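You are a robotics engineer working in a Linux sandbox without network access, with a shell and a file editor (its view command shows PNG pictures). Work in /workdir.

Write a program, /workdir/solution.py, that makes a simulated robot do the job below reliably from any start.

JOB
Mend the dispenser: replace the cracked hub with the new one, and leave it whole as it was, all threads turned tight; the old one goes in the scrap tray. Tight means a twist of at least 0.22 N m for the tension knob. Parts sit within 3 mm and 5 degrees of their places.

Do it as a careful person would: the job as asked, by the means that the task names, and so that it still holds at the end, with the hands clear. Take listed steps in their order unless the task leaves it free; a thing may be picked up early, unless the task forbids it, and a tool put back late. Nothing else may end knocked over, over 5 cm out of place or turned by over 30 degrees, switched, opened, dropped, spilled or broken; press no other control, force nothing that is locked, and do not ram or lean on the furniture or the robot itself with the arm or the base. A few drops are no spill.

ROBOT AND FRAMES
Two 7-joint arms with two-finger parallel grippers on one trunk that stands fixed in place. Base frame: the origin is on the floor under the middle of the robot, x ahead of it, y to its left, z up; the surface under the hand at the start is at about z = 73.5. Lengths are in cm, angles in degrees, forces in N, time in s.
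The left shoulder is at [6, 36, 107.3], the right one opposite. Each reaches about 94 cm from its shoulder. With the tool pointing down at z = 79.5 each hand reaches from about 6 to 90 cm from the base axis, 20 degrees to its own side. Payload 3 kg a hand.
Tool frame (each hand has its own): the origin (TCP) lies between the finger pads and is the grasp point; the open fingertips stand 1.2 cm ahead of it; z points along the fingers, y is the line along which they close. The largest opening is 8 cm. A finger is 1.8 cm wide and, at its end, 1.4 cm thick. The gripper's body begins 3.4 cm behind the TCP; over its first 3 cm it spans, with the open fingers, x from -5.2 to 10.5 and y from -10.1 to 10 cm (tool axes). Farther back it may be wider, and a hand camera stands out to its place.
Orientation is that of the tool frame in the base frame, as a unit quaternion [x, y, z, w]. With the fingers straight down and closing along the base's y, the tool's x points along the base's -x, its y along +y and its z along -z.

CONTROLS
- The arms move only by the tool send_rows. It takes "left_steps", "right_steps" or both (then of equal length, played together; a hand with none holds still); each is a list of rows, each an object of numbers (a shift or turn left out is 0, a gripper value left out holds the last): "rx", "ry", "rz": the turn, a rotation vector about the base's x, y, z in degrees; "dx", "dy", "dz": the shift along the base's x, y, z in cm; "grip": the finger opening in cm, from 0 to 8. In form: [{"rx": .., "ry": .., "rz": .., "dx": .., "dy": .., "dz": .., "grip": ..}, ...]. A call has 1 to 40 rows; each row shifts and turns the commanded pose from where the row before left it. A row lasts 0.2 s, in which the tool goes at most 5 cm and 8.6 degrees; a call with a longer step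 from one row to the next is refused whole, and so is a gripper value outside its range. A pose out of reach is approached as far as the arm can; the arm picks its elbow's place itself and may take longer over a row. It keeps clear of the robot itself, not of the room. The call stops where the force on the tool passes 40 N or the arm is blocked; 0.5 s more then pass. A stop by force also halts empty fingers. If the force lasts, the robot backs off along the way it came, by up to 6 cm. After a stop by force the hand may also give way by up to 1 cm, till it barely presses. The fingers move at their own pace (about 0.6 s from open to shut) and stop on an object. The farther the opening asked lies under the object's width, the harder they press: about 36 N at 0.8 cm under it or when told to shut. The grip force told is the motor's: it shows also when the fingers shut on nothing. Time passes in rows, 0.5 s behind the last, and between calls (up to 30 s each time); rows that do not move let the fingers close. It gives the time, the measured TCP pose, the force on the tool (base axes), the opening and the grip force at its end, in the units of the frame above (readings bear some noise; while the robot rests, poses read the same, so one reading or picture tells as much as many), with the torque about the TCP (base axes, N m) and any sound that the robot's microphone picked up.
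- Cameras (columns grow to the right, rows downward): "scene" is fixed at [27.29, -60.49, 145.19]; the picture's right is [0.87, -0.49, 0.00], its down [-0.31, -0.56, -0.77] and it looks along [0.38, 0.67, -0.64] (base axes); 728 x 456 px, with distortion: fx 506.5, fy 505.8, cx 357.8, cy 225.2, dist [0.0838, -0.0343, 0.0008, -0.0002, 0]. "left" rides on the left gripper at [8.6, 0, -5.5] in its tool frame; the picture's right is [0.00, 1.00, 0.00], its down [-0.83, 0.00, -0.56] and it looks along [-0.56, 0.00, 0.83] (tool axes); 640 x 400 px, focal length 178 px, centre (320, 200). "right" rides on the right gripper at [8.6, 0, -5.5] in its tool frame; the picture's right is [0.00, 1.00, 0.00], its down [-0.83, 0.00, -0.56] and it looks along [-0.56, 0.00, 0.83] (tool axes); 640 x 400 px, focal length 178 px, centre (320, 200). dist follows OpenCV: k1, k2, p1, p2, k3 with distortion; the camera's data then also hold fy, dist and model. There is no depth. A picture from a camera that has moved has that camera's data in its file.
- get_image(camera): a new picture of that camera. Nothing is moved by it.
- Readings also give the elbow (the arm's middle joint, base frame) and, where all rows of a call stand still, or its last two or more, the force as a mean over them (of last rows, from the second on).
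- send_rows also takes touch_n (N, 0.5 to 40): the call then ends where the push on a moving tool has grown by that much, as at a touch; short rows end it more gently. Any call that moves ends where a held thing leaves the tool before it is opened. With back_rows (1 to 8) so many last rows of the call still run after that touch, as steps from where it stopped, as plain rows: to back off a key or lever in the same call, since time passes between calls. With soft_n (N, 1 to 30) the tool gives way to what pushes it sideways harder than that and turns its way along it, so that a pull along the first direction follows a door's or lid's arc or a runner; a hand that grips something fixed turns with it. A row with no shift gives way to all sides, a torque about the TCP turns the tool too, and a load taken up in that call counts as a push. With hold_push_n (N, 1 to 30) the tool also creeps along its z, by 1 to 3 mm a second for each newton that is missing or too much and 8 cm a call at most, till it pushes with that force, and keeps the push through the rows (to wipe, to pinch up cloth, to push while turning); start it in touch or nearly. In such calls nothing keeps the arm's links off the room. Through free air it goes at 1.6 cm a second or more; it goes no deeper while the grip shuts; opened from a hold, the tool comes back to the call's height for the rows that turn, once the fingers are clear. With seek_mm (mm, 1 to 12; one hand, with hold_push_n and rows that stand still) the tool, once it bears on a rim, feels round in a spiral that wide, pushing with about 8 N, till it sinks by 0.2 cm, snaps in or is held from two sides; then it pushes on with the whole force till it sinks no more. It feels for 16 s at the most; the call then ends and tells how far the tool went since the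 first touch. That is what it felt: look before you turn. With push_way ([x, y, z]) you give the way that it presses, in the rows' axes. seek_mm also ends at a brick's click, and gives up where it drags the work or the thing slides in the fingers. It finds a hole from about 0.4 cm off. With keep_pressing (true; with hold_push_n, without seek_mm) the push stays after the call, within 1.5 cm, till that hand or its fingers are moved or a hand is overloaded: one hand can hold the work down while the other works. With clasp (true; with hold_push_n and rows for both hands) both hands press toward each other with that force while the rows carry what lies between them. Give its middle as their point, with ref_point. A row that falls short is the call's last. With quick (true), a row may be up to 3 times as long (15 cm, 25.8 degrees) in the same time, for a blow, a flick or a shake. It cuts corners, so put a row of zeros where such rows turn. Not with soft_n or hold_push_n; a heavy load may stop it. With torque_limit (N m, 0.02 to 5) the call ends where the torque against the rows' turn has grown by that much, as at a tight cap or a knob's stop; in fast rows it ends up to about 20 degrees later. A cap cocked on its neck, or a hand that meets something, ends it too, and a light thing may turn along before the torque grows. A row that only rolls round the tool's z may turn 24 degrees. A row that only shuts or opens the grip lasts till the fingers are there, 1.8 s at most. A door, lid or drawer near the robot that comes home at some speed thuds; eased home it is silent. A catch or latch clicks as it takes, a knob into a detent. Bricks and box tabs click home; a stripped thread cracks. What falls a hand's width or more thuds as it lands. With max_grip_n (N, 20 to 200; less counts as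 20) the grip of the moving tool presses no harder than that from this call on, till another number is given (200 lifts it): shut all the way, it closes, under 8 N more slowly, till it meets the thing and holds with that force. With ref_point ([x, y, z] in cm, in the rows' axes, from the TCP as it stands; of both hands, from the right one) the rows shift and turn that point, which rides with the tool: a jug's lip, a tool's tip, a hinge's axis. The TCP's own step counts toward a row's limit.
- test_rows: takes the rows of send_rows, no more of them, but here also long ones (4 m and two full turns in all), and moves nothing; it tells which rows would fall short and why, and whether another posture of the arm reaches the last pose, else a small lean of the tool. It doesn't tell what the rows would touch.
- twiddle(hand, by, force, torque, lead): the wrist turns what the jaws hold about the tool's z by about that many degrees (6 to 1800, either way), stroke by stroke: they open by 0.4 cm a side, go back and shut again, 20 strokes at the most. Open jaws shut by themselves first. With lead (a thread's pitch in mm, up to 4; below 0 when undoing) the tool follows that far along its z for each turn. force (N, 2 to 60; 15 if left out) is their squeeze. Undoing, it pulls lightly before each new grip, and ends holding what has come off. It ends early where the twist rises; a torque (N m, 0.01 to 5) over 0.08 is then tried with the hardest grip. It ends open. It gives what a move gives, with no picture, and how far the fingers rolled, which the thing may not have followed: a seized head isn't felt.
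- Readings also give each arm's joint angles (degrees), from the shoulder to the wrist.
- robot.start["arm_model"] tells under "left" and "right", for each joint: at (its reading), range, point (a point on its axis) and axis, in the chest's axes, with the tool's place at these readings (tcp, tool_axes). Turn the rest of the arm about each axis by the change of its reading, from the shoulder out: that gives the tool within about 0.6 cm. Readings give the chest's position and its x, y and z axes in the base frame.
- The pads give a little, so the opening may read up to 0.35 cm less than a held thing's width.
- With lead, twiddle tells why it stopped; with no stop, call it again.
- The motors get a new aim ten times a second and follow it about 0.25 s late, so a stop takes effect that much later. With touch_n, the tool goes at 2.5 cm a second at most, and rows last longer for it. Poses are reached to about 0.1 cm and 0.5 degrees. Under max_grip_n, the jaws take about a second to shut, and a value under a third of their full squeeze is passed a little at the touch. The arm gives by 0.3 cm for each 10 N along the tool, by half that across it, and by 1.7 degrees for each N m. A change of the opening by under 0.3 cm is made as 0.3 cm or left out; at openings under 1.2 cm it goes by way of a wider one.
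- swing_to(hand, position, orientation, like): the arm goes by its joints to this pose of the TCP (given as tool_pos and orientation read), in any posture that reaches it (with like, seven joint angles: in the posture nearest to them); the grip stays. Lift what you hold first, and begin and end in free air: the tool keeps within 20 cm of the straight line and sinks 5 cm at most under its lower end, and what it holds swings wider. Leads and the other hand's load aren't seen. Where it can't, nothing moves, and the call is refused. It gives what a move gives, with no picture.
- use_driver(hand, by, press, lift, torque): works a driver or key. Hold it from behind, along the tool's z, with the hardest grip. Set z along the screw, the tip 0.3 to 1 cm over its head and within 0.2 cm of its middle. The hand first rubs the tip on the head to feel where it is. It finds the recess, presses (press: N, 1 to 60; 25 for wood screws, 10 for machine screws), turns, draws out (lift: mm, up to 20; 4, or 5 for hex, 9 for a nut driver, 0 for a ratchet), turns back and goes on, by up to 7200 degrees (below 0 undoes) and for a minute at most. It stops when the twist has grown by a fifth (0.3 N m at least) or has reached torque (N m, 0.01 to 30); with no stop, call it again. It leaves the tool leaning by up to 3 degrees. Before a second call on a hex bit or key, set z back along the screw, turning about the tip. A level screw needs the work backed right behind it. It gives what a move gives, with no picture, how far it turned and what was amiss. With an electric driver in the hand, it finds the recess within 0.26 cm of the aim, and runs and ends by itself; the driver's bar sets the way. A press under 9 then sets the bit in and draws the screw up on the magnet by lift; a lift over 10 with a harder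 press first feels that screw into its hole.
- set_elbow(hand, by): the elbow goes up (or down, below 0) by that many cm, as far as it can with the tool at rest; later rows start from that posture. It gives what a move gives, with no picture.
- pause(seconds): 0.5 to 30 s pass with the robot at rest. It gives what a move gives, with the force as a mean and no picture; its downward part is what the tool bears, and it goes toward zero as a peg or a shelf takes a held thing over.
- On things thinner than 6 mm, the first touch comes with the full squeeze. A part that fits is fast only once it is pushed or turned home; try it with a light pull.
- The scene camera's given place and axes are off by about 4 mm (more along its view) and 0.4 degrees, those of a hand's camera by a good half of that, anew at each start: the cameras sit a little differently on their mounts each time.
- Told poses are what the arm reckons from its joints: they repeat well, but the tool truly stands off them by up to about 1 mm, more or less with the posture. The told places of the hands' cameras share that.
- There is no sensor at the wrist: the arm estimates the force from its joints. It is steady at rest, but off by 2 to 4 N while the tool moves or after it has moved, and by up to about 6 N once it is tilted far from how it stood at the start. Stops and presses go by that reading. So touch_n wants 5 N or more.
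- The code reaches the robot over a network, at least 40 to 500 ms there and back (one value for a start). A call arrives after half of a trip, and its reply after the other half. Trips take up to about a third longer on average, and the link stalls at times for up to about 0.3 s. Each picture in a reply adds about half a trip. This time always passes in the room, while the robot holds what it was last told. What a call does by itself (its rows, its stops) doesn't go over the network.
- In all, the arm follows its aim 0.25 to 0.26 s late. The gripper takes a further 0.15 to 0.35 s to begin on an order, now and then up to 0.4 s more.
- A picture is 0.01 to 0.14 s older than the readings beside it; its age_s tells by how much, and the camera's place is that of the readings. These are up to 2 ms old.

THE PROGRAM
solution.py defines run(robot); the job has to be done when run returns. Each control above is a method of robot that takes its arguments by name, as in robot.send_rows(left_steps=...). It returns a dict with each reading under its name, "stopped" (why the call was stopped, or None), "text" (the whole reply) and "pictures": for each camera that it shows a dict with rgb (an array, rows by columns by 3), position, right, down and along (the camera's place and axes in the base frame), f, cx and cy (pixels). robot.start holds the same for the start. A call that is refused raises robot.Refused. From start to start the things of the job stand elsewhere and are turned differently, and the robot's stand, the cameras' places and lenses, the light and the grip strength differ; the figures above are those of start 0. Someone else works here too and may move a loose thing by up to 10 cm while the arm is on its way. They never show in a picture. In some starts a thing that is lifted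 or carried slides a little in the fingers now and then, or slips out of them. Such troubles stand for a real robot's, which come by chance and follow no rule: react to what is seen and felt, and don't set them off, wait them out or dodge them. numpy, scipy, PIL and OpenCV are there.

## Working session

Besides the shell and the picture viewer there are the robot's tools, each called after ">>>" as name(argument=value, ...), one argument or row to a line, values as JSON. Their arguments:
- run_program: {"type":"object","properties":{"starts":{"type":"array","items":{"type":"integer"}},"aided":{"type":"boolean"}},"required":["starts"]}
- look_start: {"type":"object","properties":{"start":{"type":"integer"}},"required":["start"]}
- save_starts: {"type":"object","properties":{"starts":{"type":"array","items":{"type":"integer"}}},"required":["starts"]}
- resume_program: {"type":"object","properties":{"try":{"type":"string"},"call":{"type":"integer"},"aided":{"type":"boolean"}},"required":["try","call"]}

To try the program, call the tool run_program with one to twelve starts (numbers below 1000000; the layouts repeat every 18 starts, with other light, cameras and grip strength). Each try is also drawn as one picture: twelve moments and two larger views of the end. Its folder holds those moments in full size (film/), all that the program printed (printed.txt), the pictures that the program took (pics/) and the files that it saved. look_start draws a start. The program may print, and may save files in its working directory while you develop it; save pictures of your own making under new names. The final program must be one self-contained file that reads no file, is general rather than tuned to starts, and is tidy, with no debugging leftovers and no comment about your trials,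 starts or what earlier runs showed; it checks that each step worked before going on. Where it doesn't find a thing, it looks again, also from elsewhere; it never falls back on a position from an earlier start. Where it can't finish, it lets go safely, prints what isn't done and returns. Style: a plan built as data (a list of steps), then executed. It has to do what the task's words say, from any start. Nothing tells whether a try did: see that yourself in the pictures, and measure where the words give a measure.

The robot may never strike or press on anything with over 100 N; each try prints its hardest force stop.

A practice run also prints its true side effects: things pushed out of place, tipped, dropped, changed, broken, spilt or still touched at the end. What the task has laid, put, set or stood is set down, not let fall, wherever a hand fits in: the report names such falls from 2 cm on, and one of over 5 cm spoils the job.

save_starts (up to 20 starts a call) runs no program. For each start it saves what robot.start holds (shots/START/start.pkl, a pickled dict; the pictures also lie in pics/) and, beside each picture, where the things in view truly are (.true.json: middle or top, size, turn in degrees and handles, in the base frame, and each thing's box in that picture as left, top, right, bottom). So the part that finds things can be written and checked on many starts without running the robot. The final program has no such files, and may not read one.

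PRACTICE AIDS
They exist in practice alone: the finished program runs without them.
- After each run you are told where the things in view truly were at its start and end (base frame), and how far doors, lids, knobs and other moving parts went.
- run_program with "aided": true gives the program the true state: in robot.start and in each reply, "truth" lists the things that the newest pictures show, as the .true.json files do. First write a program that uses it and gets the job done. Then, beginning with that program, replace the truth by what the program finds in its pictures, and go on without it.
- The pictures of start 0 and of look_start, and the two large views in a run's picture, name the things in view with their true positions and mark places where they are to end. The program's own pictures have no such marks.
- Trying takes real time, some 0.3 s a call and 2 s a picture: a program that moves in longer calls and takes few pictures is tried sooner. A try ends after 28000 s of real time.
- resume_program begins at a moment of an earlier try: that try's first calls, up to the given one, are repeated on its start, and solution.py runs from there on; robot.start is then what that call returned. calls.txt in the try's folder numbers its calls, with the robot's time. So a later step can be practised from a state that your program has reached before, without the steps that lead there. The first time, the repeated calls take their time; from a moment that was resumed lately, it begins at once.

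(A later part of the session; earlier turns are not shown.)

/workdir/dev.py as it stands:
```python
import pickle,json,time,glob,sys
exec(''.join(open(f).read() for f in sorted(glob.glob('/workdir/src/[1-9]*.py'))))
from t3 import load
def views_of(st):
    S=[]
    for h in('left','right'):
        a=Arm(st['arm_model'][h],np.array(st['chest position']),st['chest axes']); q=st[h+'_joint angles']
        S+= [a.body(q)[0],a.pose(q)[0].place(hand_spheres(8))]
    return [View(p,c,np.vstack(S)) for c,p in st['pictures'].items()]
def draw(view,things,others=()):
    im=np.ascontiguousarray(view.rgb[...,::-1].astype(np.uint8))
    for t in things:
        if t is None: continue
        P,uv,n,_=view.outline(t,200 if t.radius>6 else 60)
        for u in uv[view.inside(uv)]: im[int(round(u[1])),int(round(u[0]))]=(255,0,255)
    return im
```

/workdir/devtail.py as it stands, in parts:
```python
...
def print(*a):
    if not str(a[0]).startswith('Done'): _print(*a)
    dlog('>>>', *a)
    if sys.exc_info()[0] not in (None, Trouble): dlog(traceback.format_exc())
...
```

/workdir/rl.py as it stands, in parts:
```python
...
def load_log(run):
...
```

```bash
cd /workdir; cat src/80_job.py src/90_run.py; cat devtail.py
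```

```text
# ---------------------------------------------------------------- doing the job

class Job:
    """The skills that the steps of the plan call. Each raises Trouble where its check fails."""

    AIMS = [np.zeros(3)] + [heading(a) * r for r in (0.15, 0.3) for a in (0, 180, 90, 270)]
    PITCH, TWIST = 0.15, 0.33

    def __init__(self, robot):
        self.bench = Bench(robot)
        self.first_views = [self.bench.view(*item) for item in robot.start["pictures"].items()]
        self.main, self.helper = self.bench.hands
        self.spots, self.lanes, self.detours = None, {}, Counter()
        self.knob_tight = True
        for hand in self.bench.hands:
            hand.rest = self.resting_place(hand) or hand.rest

    # ---- getting about with an empty hand

    def resting_place(self, hand):
        """A pose at the side, where the arm hides least and its camera looks over the table."""
        sign = np.sign(hand.arm.shoulder[1])
        eye = next(v.eye for v in self.first_views if v.camera == "scene")
        rays = unit(np.array([[x, y, TABLE] for x in range(45, 90, 8) for y in range(-30, 50, 8)]) - eye)

        def hiding(bodies):
            to = bodies[..., :3] - eye
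            return 3 * ((to ** 2).sum(-1)[..., None] - (to @ rays.T) ** 2 < bodies[..., 3:] ** 2).any(1).mean(1)

        poses = [Pose([x, sign * y, HOVER + z], tool_axes(sign * 120, -15)) for x in (38, 48) for y in (56, 62) for z in (0, 10)]
        return Planner(self.bench, hand).best_pose(poses, hiding)

    def withdraw(self, hand):
        if hand.pose.position[2] < HOVER - 1:
            away, hand.clear = hand.aim.backed(0 if hand.clear else BACK), True
            hand.move(away, away.raised_to(HOVER))
        hand.clear = True

    def travel(self, hand, pose, q):
        """Swing to a pose high over the table, arriving in the posture q."""
        self.withdraw(hand)
        planner = Planner(self.bench, hand)
        for level in HOVER + np.array([-1, 8, 16]):
            ends = Pose.stack([hand.pose, pose]).raised_to(level)
            start, end = hand.arm.solve(np.array([hand.q, q]), ends, 8)[0]
            if planner.can_swing(start, end):
                if level > hand.pose.position[2] + 1:
                    hand.move(hand.aim.raised_to(level))
                hand.swing(ends[1], end)
                if level > pose.position[2] + 1:
                    hand.move(pose)
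                return
        hand.fail(pose, "has no free way")

    def park(self, hand):
        if not hand.parked:
            self.travel(hand, *hand.rest)
            hand.parked = True

    def visit(self, hand, poses):
        """Go to the best of some poses; returns whether there was one."""
        self.park(self.bench.partner(hand))
        best = Planner(self.bench, hand).best_pose(poses)
        if best:
            self.travel(hand, best[0].raised_to(HOVER), best[1])
            if best[0].position[2] < HOVER:
                hand.move(best[0])
        return bool(best)

    def recover(self):
        """Open the empty hands and lift them clear."""
        for hand in self.bench.hands:
            if hand.load is None and not hand.parked:
                hand.grip(8)
                self.withdraw(hand)

    # ---- looking

    def glance(self, hand):
        """Views from a hand and from the scene camera; stops the step if something has been moved."""
        views = [self.bench.view(hand.side), self.bench.view("scene")]
        if self.bench.review(views):
            raise Trouble("things are no longer where the move was planned for")
        return views[0]

    def look_for(self, thing):
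        """Find a thing, from more and more points of view."""
        bench = self.bench
        if bench.search(thing, [bench.view(camera) for camera in bench.mounts]):
            return
        points = np.array([(58, 20), (58, -15), (72, 5), (58, 45), (58, -40), (72, 30), (72, -22), (42, 0)], float)
        if thing.position is not None:
            points = points[np.argsort(np.linalg.norm(points - thing.position[:2], axis=1))]
        for x, y in points:
            hand = min(bench.hands, key=lambda h: abs(h.arm.shoulder[1] - y) - 30 * (not h.parked))
            if all(h.load is None for h in bench.hands):
                self.visit(hand, [Pose([x, y, HOVER + 2], tool_axes(a, 20)) for a in range(-180, 180, 30)])
            if bench.search(thing, [bench.view(hand.side), bench.view("scene")]):
                return
        raise Trouble(f"the {thing.name} is nowhere to be seen")

    def survey(self):
        """Find everything, and choose the hand that works at the dispenser."""
        bench = self.bench
        for thing in (bench.leaflet, bench.foot, bench.tray, bench.things["new hub"]):
            if thing.position is None and not bench.search(thing, self.first_views):
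                self.look_for(thing)
        self.main, self.helper = sorted(bench.hands, key=lambda h: np.linalg.norm(h.arm.shoulder - bench.foot.position))
        spots = np.array([[x, y, TABLE] for x in range(44, 84, 3) for y in range(-28, 54, 3)], float)
        rims = spots[:, None] + 6 * np.array([heading(a) for a in (90, 180, 270)])
        wood = np.max([v.sample(v.like("wood"), v.project(rims)) * v.inside(v.project(rims)) for v in self.first_views], 0)
        self.spots = spots[wood.min(1) > 0.5]

    def calibrate(self):
        """Look at the dispenser from several sides, to learn how the cameras sit on their mounts."""
        bench, hand, views = self.bench, self.main, []
        foot, hub, knob = bench.foot, bench.things["new hub"], bench.knob
        out = bearing(foot.position - hand.arm.shoulder)
        for side, tilt, back, height in ((180, 0, 0, 33), (90, 0, 0, 26), (270, 0, 0, 26), (50, 67, 9, 11), (-50, 67, 9, 11)):
            poses = [Pose(foot.position + UP * height - heading(a) * back, tool_axes(a, tilt))
                     for a in out + side + np.array([-20, -10, 0, 10, 20])]
            if self.visit(hand, poses):
                views.append(bench.view(hand.side))
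                if bench.review(views[-1:]):
                    raise Trouble("things were moved while the cameras were being checked")
        knob.axes = settle(knob, views, bench.others(knob), 1.0).axes
        stack = [bench.things[name] for name in ("foot", "plug", "grip", "knob")]
        bench.mounts[hand.side] = fit_mount([stack, [hub]], views, bench.others(), 1.0)
        if not bench.confirm(foot, views, 1.0):
            self.look_for(foot)
            raise Trouble("the views do not agree on where the dispenser stands")
        for thing in (hub, bench.tray):
            bench.confirm(thing, views, 1.0)
        bench.mounts["scene"] = fit_mount([stack, [hub], [bench.tray]], [bench.view("scene")], bench.others(), 0.15)
        for name, part, ignored in (("rod", bench.scrap, bench.stack()[1:]), (hub.name, hub, [])):
            planner = Planner(bench, hand, part, ignored)
            for pick in (planner.picks(True) or planner.picks(False))[:1]:
                self.keep_free(name, pick.pose)

    # ---- choosing a way

    def keep_free(self, name, pose):
        """Note the room that a hand needs to come to something, so that nothing is put there."""
        self.lanes[name] = np.vstack([pose.backed(by).place(hand_spheres(8)) for by in (0, 7, 14)])

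    def spots_for(self, part):
        """Spots on the table from which the part can go on to where it belongs."""
        bench, scrap = self.bench, part is self.bench.scrap
        hand = min(bench.hands, key=lambda h: np.linalg.norm(h.arm.shoulder - bench.tray.position)) if scrap else self.main
        lanes = [lane for name, lane in self.lanes.items() if name != part.name]
        return Planner(bench, hand, part).free_spots(self.spots, lanes, not scrap)

    def plan_put(self, hand, part, place, q, start, held, width, spots=None):
        tray, planner = self.bench.tray, Planner(self.bench, hand, part)
        if place == "rod":
            able = hand is self.main and (part is not self.bench.knob or self.bench.can_twiddle(held))
            return planner.put_on_rod(q, start, held, width) if able else None
        if place == "tray":
            return planner.put_down(q, start, held, width, [(tray.position, 0)], TABLE + Tray.FLOOR, [tray])
        return planner.put_down(q, start, held, width, spots or self.spots_for(part))

    def choose(self, part, goal):
        """The best pick, and where it leads: straight to the goal, or else to a better spot on the table."""
        best = np.inf, None, None
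        for place in dict.fromkeys([goal, "table"]):
            detour = 2.0 * (place != goal) * (1 + self.detours[part.name])
            if place == "rod" and part.tilt > 10 or best[0] < detour + 0.3:
                continue
            fitting = "rod" in (place, part.place)
            spots = self.spots_for(part) if place == "table" else None
            for hand in [self.main] if fitting else [self.main, self.helper]:
                planner = Planner(self.bench, hand, part)
                for pick in planner.picks(fitting):
                    cost = pick.cost + detour + 0.7 * (hand is self.helper)
                    if cost + 0.5 > best[0]:
                        break
                    put = self.plan_put(hand, part, place, pick.q_lifted, planner.lifted(pick.pose),
                                        pick.pose.inner(part.pose), pick.grasp.width, spots)
                    if put and cost + put.cost < best[0]:
                        best = cost + put.cost, pick, place
        if best[1] is None:
            raise Trouble(f"no way was found to move the {part.name}")
        return best[1:]

    # ---- taking

    def take(self, part, pick):
        bench, hand, on_rod = self.bench, pick.hand, part.place == "rod"
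        anchor = bench.foot if on_rod else part
        planned = anchor.middle

        def aim(view):
            if bench.confirm(anchor, [view]) is False:
                anchor.place = "lost"
            if anchor.place == "lost" or np.linalg.norm(anchor.middle - planned) > 2:
                raise Trouble(f"the {anchor.name} is not where it was")
            azimuths = [azimuth for _, azimuth in grasp_options(part, True)]
            return grasp_pose(part, pick.grasp, max(azimuths, key=lambda a: heading(a) @ heading(pick.pose.azimuth)))

        self.park(bench.partner(hand))
        self.travel(hand, pick.pose.backed(BACK).raised_to(HOVER), pick.q_hover)
        hand.move(aim(self.glance(hand)).backed(BACK), grip=pick.grasp.width + 3.5)
        pose = aim(bench.view(hand.side))
        hand.clear = False
        hand.move(pose.backed(1.5), step=0.5, touch_n=9)
        hand.move(pose, step=0.25, touch_n=7)
        if np.linalg.norm(hand.pose.position - pose.position) > 0.4:
            hand.fail(pose, f"met something on its way to the {part.name}")
        if on_rod and part.fitting.angle > 30:
            bench.rod_azimuth = pose.azimuth
        try:
            hand.hold(part, pick.grasp.width)
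        except Trouble:
            part.place = "lost"
            raise
        self.lanes.pop(part.name, None)
        if on_rod and part is bench.knob:
            self.unscrew(hand, part)

    def unscrew(self, hand, knob):
        """Twiddle the knob off its thread; the hand ends holding it over the rod."""
        hand.load, knob.place, self.knob_tight, wrist = None, "rod", False, hand.q[6]
        for _ in range(5):
            if "come off" in hand.twiddle(-1000, 0.8, -10 * self.PITCH)["text"]:
                knob.adopt(Pose(hand.pose.position - UP * knob.fitting.height, np.eye(3)))
                hand.hold(knob, knob.fitting.width)
                self.lift(hand)
                return hand.roll_to(wrist)
        knob.place = "lost"
        raise Trouble("the knob does not come off its thread")

    def lift(self, hand):
        """Raise the held part straight up, off the rod or off the table."""
        part, foot = hand.load, self.bench.foot
        if np.linalg.norm((part.position - foot.position)[:2]) < 2:
            rise = TABLE + ROD_TIP + 2 - part.position[2]
            if rise > 0.3 and hand.move(hand.aim.shifted(UP * rise), step=0.5, touch_n=14):
                raise Trouble(f"the {part.name} sticks on the rod")
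        elif part.position[2] < TABLE + 4.5:
            hand.move(hand.aim.shifted(UP * 5), step=1)

    # ---- putting

    def check_load(self, hand, view):
        if self.bench.measure_load(hand, view):
            raise Trouble(f"the {hand.load.name} has slid in the jaws")

    def lower(self, hand, pose, drag=1):
        """Lower the held part towards a pose until it rests on something; returns how far above the pose."""
        for force in (6, 9):
            if hand.pose.position[2] < pose.position[2] + 0.9 or not hand.move(pose.shifted(UP * 0.7), step=0.5, touch_n=force + drag):
                if not hand.move(pose.shifted(-UP * 2.5), step=0.15, touch_n=force):
                    raise Trouble(f"the {hand.load.name} finds nothing to rest on")
            if hand.pose.position[2] < pose.position[2] + 0.3:
                break
        return hand.pose.position[2] - pose.position[2]

    def let_go(self, hand, place):
        hand.release(place)
        hand.move(hand.aim.backed(BACK), step=1.2)
        hand.clear = True

    def set_down(self, hand, put, place):
        """Bring the held part down on the table or in the tray."""
        bench, part = self.bench, hand.load
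        hand.move(*put.route[:-1], step=2)
        self.check_load(hand, self.glance(hand))
        pose = holding_pose(hand.grasp, put.spot, put.route[-1].azimuth)
        if self.lower(hand, pose) > 1.3:
            hand.fail(pose, f"found something in the way of the {part.name}")
        self.let_go(hand, place)
        tilt = min(part.rests, key=lambda rest: abs(rest - put.spot.tilt))
        part.adopt(part.resting(part.middle, tilt, bearing(part.axis), bench.tray.floor(part.middle)))
        if bench.confirm(part, [bench.view(hand.side)]) is False or (place == "tray") != bench.tray.holds(part.middle):
            part.place = "lost"
            raise Trouble(f"the {part.name} did not stay where it was put")
        if place == "table":
            self.keep_free(part.name, pose)

    def over_tip(self, hand, put):
        """Carry the held part past a look at the foot to just over the rod."""
        bench, foot = self.bench, self.bench.foot
        planned = foot.position
        hand.move(*put.route[:-3], step=2)
        view = self.glance(hand)
        if bench.confirm(foot, [view], 1.0) is False:
            foot.place = "lost"
        if foot.place == "lost" or np.linalg.norm(foot.position - planned) > 2:
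            raise Trouble("the foot of the dispenser is not where it was")
        if hand.load.fitting.angle > 30 and np.linalg.norm(foot.position - planned) < 0.25:
            foot.position = planned
        self.check_load(hand, view)
        hand.move(put.route[-3], self.pose_on_rod(hand, put, ROD_TIP + 2), step=2)
        self.check_load(hand, self.glance(hand))

    def pose_on_rod(self, hand, put, level, aim=np.zeros(3)):
        """The tool's pose that has the held part around the rod at that level, or off it by an aim."""
        azimuth = put.route[-1].azimuth
        target = hand.load.at(self.bench.foot.point(level) + turn(UP * np.radians(azimuth)) @ aim, np.eye(3))
        return holding_pose(hand.grasp, target, azimuth)

    def plug_rides_up(self, hand):
        """Whether the rod has missed the bore of the loose plug and is lifting it out of the roll."""
        view, plug = self.bench.view(hand.side), self.bench.plug
        fitted, share = fit_held(plug, view, hand.pose)
        return share < 0.4 or fitted.position[2] > plug.position[2] + 0.6

    def thread(self, hand, put):
        """Bring the held part over the tip of the rod and down to its seat."""
        bench, part = self.bench, hand.load
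        plugged = bench.face(part) is not part
        mouth = ROD_TIP - Plug.IN_ROLL * plugged
        self.over_tip(hand, put)
        for aim in self.AIMS:
            if hand.move(self.pose_on_rod(hand, put, mouth + 0.8, aim), step=0.4, touch_n=7):
                raise Trouble(f"the {part.name} met the rod too soon")
            self.check_load(hand, bench.view(hand.side))
            hand.move(self.pose_on_rod(hand, put, mouth + 0.5, aim), step=0.3)
            if part is bench.knob:
                self.lower(hand, self.pose_on_rod(hand, put, mouth, aim))
                return self.screw_on(hand, part)
            caught = hand.move(self.pose_on_rod(hand, put, mouth - 1.3, aim), step=0.15, touch_n=6)
            if not caught and not (plugged and self.plug_rides_up(hand)):
                break
            hand.move(hand.aim.shifted(UP * (TABLE + mouth + 0.8 - part.position[2])), step=0.5)
        else:
            raise Trouble(f"the {part.name} does not go over the tip of the rod")
        above = self.lower(hand, self.pose_on_rod(hand, put, part.seat), 7)
        if above > 0.45:
            raise Trouble(f"the {part.name} stops {above:.1f} cm above its seat")
        self.let_go(hand, "rod")
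        part.axes = np.eye(3)
        if part.fitting.angle > 30:
            bench.rod_azimuth = put.route[-1].azimuth
        view = bench.view(hand.side)
        bench.confirm(bench.foot, [view], 0.5)
        if bench.shows(bench.face(part), [view]) is False:
            part.place = "lost"
            raise Trouble(f"the {part.name} is not to be seen on its seat")

    def screw_on(self, hand, knob):
        """Twiddle the knob, which rests on the tip, until the twist has twice risen to what is asked."""
        hand.load, knob.place, knob.axes = None, "lost", np.eye(3)
        turned, stops = 0.0, 0
        while stops < 2 and turned < 5000:
            reply = hand.twiddle(900, self.TWIST, 10 * self.PITCH)
            stops += "rose to the torque" in reply["text"]
            turned += max(reply["fingers rolled"], 400)
        hand.move(hand.aim.backed(BACK), step=1.2, grip=7)
        hand.clear = True
        if stops < 2:
            raise Trouble("the knob does not come tight")
        knob.place = "rod"
        if abs(self.knob_level(hand) - knob.seat) > 0.4:
            raise Trouble("the knob is fast, but not down on the grip")
        self.knob_tight = True

    def knob_level(self, hand):
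        """The height of the knob over the table, as seen from the side."""
        bench = self.bench
        self.visit(hand, [Pose(bench.foot.point(19) - heading(a) * 13, tool_axes(a, 67)) for a in range(-180, 180, 20)])
        view = bench.view(hand.side)
        fitted, share = fit(bench.knob, [view], bench.others(bench.knob), (0.03, 0.03, 1, 0, 0, 0), 1.2)
        return fitted.position[2] - TABLE if share > 0.3 else np.inf

    def move_on(self, name, goal):
        """Take a part one move nearer to its goal; returns whether it is there."""
        bench = self.bench
        part = bench.things[name]
        for thing in (bench.foot, part):
            if thing.place == "lost":
                self.look_for(thing)
        if bench.bearer(part).place == goal and (part is not bench.knob or goal == "table" or self.knob_tight):
            return True
        hand, place = next((h for h in bench.hands if h.load is part), None), goal
        if hand is None:
            pick, place = self.choose(part, goal)
            hand = pick.hand
            self.take(part, pick)
        self.lift(hand)
        bench.measure_load(hand, bench.view(hand.side))
        for place in dict.fromkeys([place, "table"]):
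            put = self.plan_put(hand, part, place, hand.q, hand.aim, hand.grasp, hand.width)
            if put:
                self.thread(hand, put) if place == "rod" else self.set_down(hand, put, place)
                self.detours[name] += place != goal
                return place == goal
        raise Trouble(f"no way was found to put the {part.name} down")

    def empty_hands(self):
        return all(self.move_on(hand.load.name, "table") for hand in self.bench.hands if hand.load is not None)

    def stand_back(self):
        for hand in sorted(self.bench.hands, key=lambda h: h.pose.position[2]):
            if hand.load is None:
                self.park(hand)


# ---------------------------------------------------------------- the plan

Step = namedtuple("Step", "text skill arguments", defaults=[()])

PLAN = [
    Step("find the things on the table", Job.survey),
    Step("check the cameras", Job.calibrate),
    Step("undo the knob and put it aside", Job.move_on, ("knob", "table")),
    Step("lift off the grip", Job.move_on, ("grip", "table")),
    Step("lift off the roll with its plug", Job.move_on, ("roll", "table")),
    Step("put the cracked hub in the scrap tray", Job.move_on, ("cracked hub", "tray")),
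    Step("fit the new hub", Job.move_on, ("new hub", "rod")),
    Step("fit the roll", Job.move_on, ("roll", "rod")),
    Step("fit the plug", Job.move_on, ("plug", "rod")),
    Step("fit the grip", Job.move_on, ("grip", "rod")),
    Step("screw the knob on tight", Job.move_on, ("knob", "rod")),
]
ENDING = [
    Step("lift the empty hands clear", Job.recover),
    Step("put down what is still held", Job.empty_hands),
    Step("take the hands away", Job.stand_back),
]
TRIES = 12


def carry_out(job, step):
    """Try a step until it is done; a skill returns False where it needs another go."""
    troubled = False
    for _ in range(TRIES):
        try:
            if troubled:
                job.recover()
            troubled = False
            if step.skill(job, *step.arguments) is not False:
                print(f"Done: {step.text}.")
                return True
        except (Trouble, ValueError, ArithmeticError, LookupError) as trouble:
            print(f"While trying to {step.text}: {trouble}.")
            troubled = True
    return False


def run(robot):
    job = Job(robot)
    left = list(PLAN)
    while left and carry_out(job, left[0]):
        left.pop(0)
    left += [step for step in ENDING if not carry_out(job, step)]
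    if left:
        print("Not done: " + "; ".join(step.text for step in left) + ".")


# ======== DEV ONLY
import pickle, sys, time, traceback
class Rec:
    def __init__(s, robot):
        s._r = robot; s.start = robot.start; s.Refused = robot.Refused; s.log = [('start', {}, robot.start)]; s.truth = {}; s.n = 0; s.spent = {}
    def __getattr__(s, name):
        def f(**kw):
            t0 = time.time(); r = getattr(s._r, name)(**kw); s.n += 1; s.spent[name] = s.spent.get(name, 0) + time.time() - t0
            keep = dict(r)
            if name == 'get_image':
                p = dict(r['pictures'][kw['camera']]); p['rgb'] = cv2.imencode('.png', p['rgb'])[1]; keep['pictures'] = {kw['camera']: p}
                s.truth = {t['name']: t for t in r.get('truth', [])}
            s.log.append((name, kw, keep))
            if name != 'get_image':
                h = s.h = kw.get('hand') or ('left' if 'left_steps' in kw else 'right' if 'right_steps' in kw else s.h)
                ex = ' / '.join(l for l in r['text'].split('\n') if not l.startswith(('left_', 'right_', 'chest', 'time_s', 'left j', 'right j')))
                o = {k: v for k, v in kw.items() if not k.endswith('steps') and k not in ('hand', 'position', 'orientation', 'like', 'force')}
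                ex = ex.replace('the force on the tool changed by as much as was asked; the commanded pose now lies on', 'TOUCH')
                dlog(f"#{s.n} t{r['time_s']:.0f} {name} {h[0]} {len(kw.get(h + '_steps', []))} {o} -> {r[h + '_tool_pos']} F{r[h + '_wrist_force']} Mz{r[h+'_moment'][2]} w{r[h + '_gripper_width']} {ex[:260]}")
            return r
        return f
DLOG = []
def dlog(*a): DLOG.append(' '.join(str(x) for x in a))
_print = print
def print(*a):
    if not str(a[0]).startswith('Done'): _print(*a)
    dlog('>>>', *a)
    if sys.exc_info()[0] not in (None, Trouble): dlog(traceback.format_exc())
TN = {'foot': 'dispenser foot', 'new hub': 'hub', 'roll': 'green film roll', 'plug': 'black roll plug', 'grip': 'dispenser grip', 'knob': 'tension knob', 'cracked hub': 'cracked hub', 'tray': 'scrap tray'}
def versus(rec, t):
    x = rec.truth.get(TN.get(t.name))
    m = t.point(9.8) if t.name == 'foot' else t.middle
    return f"{t.name} {m.round(2)} tilt {t.tilt:.1f}" + (f" err {(m - x['centre']).round(2)} ttilt {x.get('tilt')}" if x and 'centre' in x else '')
def wrap(cls, name, note):
    f = getattr(cls, name)
    def g(self, *a, **k):
        t = time.process_time(); r = f(self, *a, **k); n = note(self, r, *a, **k)
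        if n: dlog(f'   {name} [{time.process_time() - t:.1f}s]', n)
        return r
    setattr(cls, name, g)
wrap(Bench, 'confirm', lambda b, r, t, v, *a: f'#{b.robot.n} {r} m{np.round(match(b.face(t), v, b.others(t)), 2)} ' + versus(b.robot, b.face(t)))
wrap(Bench, 'search', lambda b, r, t, v, *a: f'#{b.robot.n} {r} {t.place} plug:{b.plug.place} ' + (versus(b.robot, t) if r else t.name))
wrap(Bench, 'shows', lambda b, r, t, v: f'#{b.robot.n} {t.name} {r} m{np.round(match(t, v, b.others(t)), 2)}')
wrap(Job, 'knob_level', lambda j, r, h: f'{r:.2f}')
wrap(Job, 'plug_rides_up', lambda j, r, h: f'{r}')
wrap(Bench, 'measure_load', lambda b, r, h, v: f'#{b.robot.n} {r} in hand {h.grasp.position.round(2)} axis {np.degrees([np.arctan2(h.grasp.axes[0,2],-h.grasp.axes[2,2]),h.grasp.axes[1,2]]).round(1)} ' + versus(b.robot, b.face(h.load)))
wrap(Job, 'choose', lambda j, r, p, g: f'{p.name}->{r[1]} {r[0].hand.side} cost {r[0].cost:.2f} az {r[0].pose.azimuth:.0f} angle {r[0].grasp.angle:.0f}')
wrap(Job, 'plan_put', lambda j, r, h, p, g, *a: h.load is not None and f'{p.name}->{g} ' + (f'cost {r.cost:.2f} az {r.route[-1].azimuth:.0f} spot {r.spot.middle.round(1)} tilt {r.spot.tilt:.0f}' if r else 'none'))
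wrap(Job, 'lower', lambda j, r, *a: f'{r:.2f}')
_fm = fit_mount
def fit_mount(g, v, *a):
    m = _fm(g, v, *a); dlog('MOUNT', v[0].camera, np.r_[m[:3], np.degrees(m[3:])].round(3).tolist()); return m
_run = run
def run(robot):
    rec = Rec(robot); t = time.time()
    try: _run(rec)
    except Exception: print(traceback.format_exc())
    finally:
        dlog({k: round(v) for k, v in rec.spent.items()}, 'real', round(time.time() - t), 'cpu', round(time.process_time()))
        open('dev.txt', 'w').write('\n'.join(DLOG)); pickle.dump(rec.log, open('log.pkl', 'wb'))
```

```bash
cd /workdir; cat t16.py; python3 t16.py runs/014 2>&1 | head -60; grep -h ">>>" runs/014_start*/dev.txt | grep -v Done | sort | uniq -c
```

```text
import pickle,glob,sys,numpy as np
for f in sorted(glob.glob(sys.argv[1]+'*/log.pkl')):
    L=pickle.load(open(f,'rb')); seq=[]; last=None
    for n,(name,kw,r) in enumerate(L):
        if name in('get_image','start'):
            t=next((t for t in r.get('truth',[]) if t['name']=='dispenser foot'),None)
            if t:
                x=(round(t['centre'][0],1),round(t['centre'][1],1),t['yaw'])
                if x!=last: seq.append((n,)+x)
                last=x
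    print(f.split('/')[1],seq)
014_start0 [(0, 68.9, 11.0, -103.0), (222, 69.0, 11.0, -111.0)]
014_start1 [(0, 67.1, 19.6, -117.0), (235, 67.0, 19.6, -122.0)]
014_start11 [(0, 69.2, 10.0, -72.0), (243, 69.3, 10.0, -87.0)]
014_start12 [(0, 64.2, 8.3, -99.0), (218, 64.1, 8.4, -109.0)]
014_start13 [(0, 67.2, -1.6, -73.0), (208, 67.0, -1.7, -81.0)]
014_start14 [(0, 72.4, 30.4, -51.0), (216, 72.4, 30.4, -53.0)]
014_start15 [(0, 70.4, 19.1, -84.0), (224, 70.3, 19.1, -92.0)]
014_start16 [(0, 66.6, 25.8, -71.0), (251, 66.5, 25.8, -71.0), (287, 66.6, 25.7, -77.0)]
014_start17 [(0, 58.5, 6.0, -84.0), (218, 58.4, 6.0, -87.0)]
014_start5 [(0, 80.2, 32.2, -134.0), (35, 80.2, 32.2, -133.0), (229, 80.1, 32.2, -135.0)]
014_start7 [(0, 64.2, 13.0, -104.0), (35, 64.3, 13.0, -79.0), (179, 64.2, 13.0, -79.0)]
014_start9 [(0, 69.6, 21.2, -121.0), (241, 69.5, 21.2, -122.0)]
      1 >>> While trying to fit the grip: the grip has slipped out of the jaws.
      1 >>> While trying to fit the new hub: the new hub is not where it was.
      1 >>> While trying to fit the roll: the roll has slipped out of the jaws.
      9 >>> While trying to put the cracked hub in the scrap tray: the left arm found something in the way of the cracked hub.
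      1 >>> While trying to screw the knob on tight: the knob is not where it was.
```

```bash
cd /workdir; grep -n -i "twiddle" runs/014_start7/dev.txt | cut -c1-420; cat runs/014_start7/printed.txt; ls runs/014_start7 runs/014_start7/film
```

```text
35:#29 t125 twiddle l 0 {'by': -1000, 'torque': 0.8, 'lead': -1.5} -> [64.23, 13.08, 94.85] F[0.8, 2.0, 0.4] Mz0.23 w6.42 fingers rolled: -820.0 / strokes: 6
36:#30 t189 twiddle l 0 {'by': -1000, 'torque': 0.8, 'lead': -1.5} -> [64.22, 13.05, 95.07] F[-0.1, 0.4, 0.4] Mz0.18 w6.42 fingers rolled: -720.0 / strokes: 5
37:#31 t222 twiddle l 0 {'by': -1000, 'torque': 0.8, 'lead': -1.5} -> [64.19, 13.1, 95.7] F[2.7, 0.1, -1.5] Mz-0.05 w4.23 fingers rolled: -360.0 / strokes: 3 / stopped: it has come off its thread and is still held
226:#201 t569 twiddle l 0 {'by': 900, 'torque': 0.33, 'lead': 1.5} -> [64.21, 13.09, 94.91] F[1.8, -1.6, 0.2] Mz0.27 w6.39 fingers rolled: 900.0 / strokes: 6
227:#202 t643 twiddle l 0 {'by': 900, 'torque': 0.33, 'lead': 1.5} -> [64.21, 13.04, 94.58] F[1.1, 0.9, 0.4] Mz0.11 w6.39 fingers rolled: 834.0 / strokes: 7 / stopped: the twist at the wrist rose to the torque asked for
228:#203 t657 twiddle l 0 {'by': 900, 'torque': 0.33, 'lead': 1.5} -> [64.22, 13.07, 94.57] F[1.8, -0.1, 0.9] Mz0.14 w6.3 fingers rolled: 1.0 / strokes: 2 / stopped: the twist at the wrist rose to the torque asked for
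241:{'swing_to': 68, 'get_image': 62, 'send_rows': 608, 'twiddle': 773} real 1548 cpu 28
runs/014_start7:
calls.txt
dev.txt
film
film.png
log.pkl
pics
printed.txt
solution.py

runs/014_start7/film:
00_0s.png
01_28s.png
02_49s.png
03_189s.png
04_250s.png
05_284s.png
06_310s.png
07_364s.png
08_407s.png
09_452s.png
10_505s.png
11_674s.png
```

```bash
cd /workdir; python3 -c "
from rl import *
L=load_log('014_start7')
import pprint
pprint.pprint(L[-1][2].keys())
for n in (0,):
    pprint.pprint(L[n][2]['truth'])
print(L[202][2]['text'])
"
```

```text
  File "<string>", line 5, in <module>
    pprint.pprint(L[-1][2].keys())
                  ~~~~~^^^
TypeError: 'function' object is not subscriptable
```

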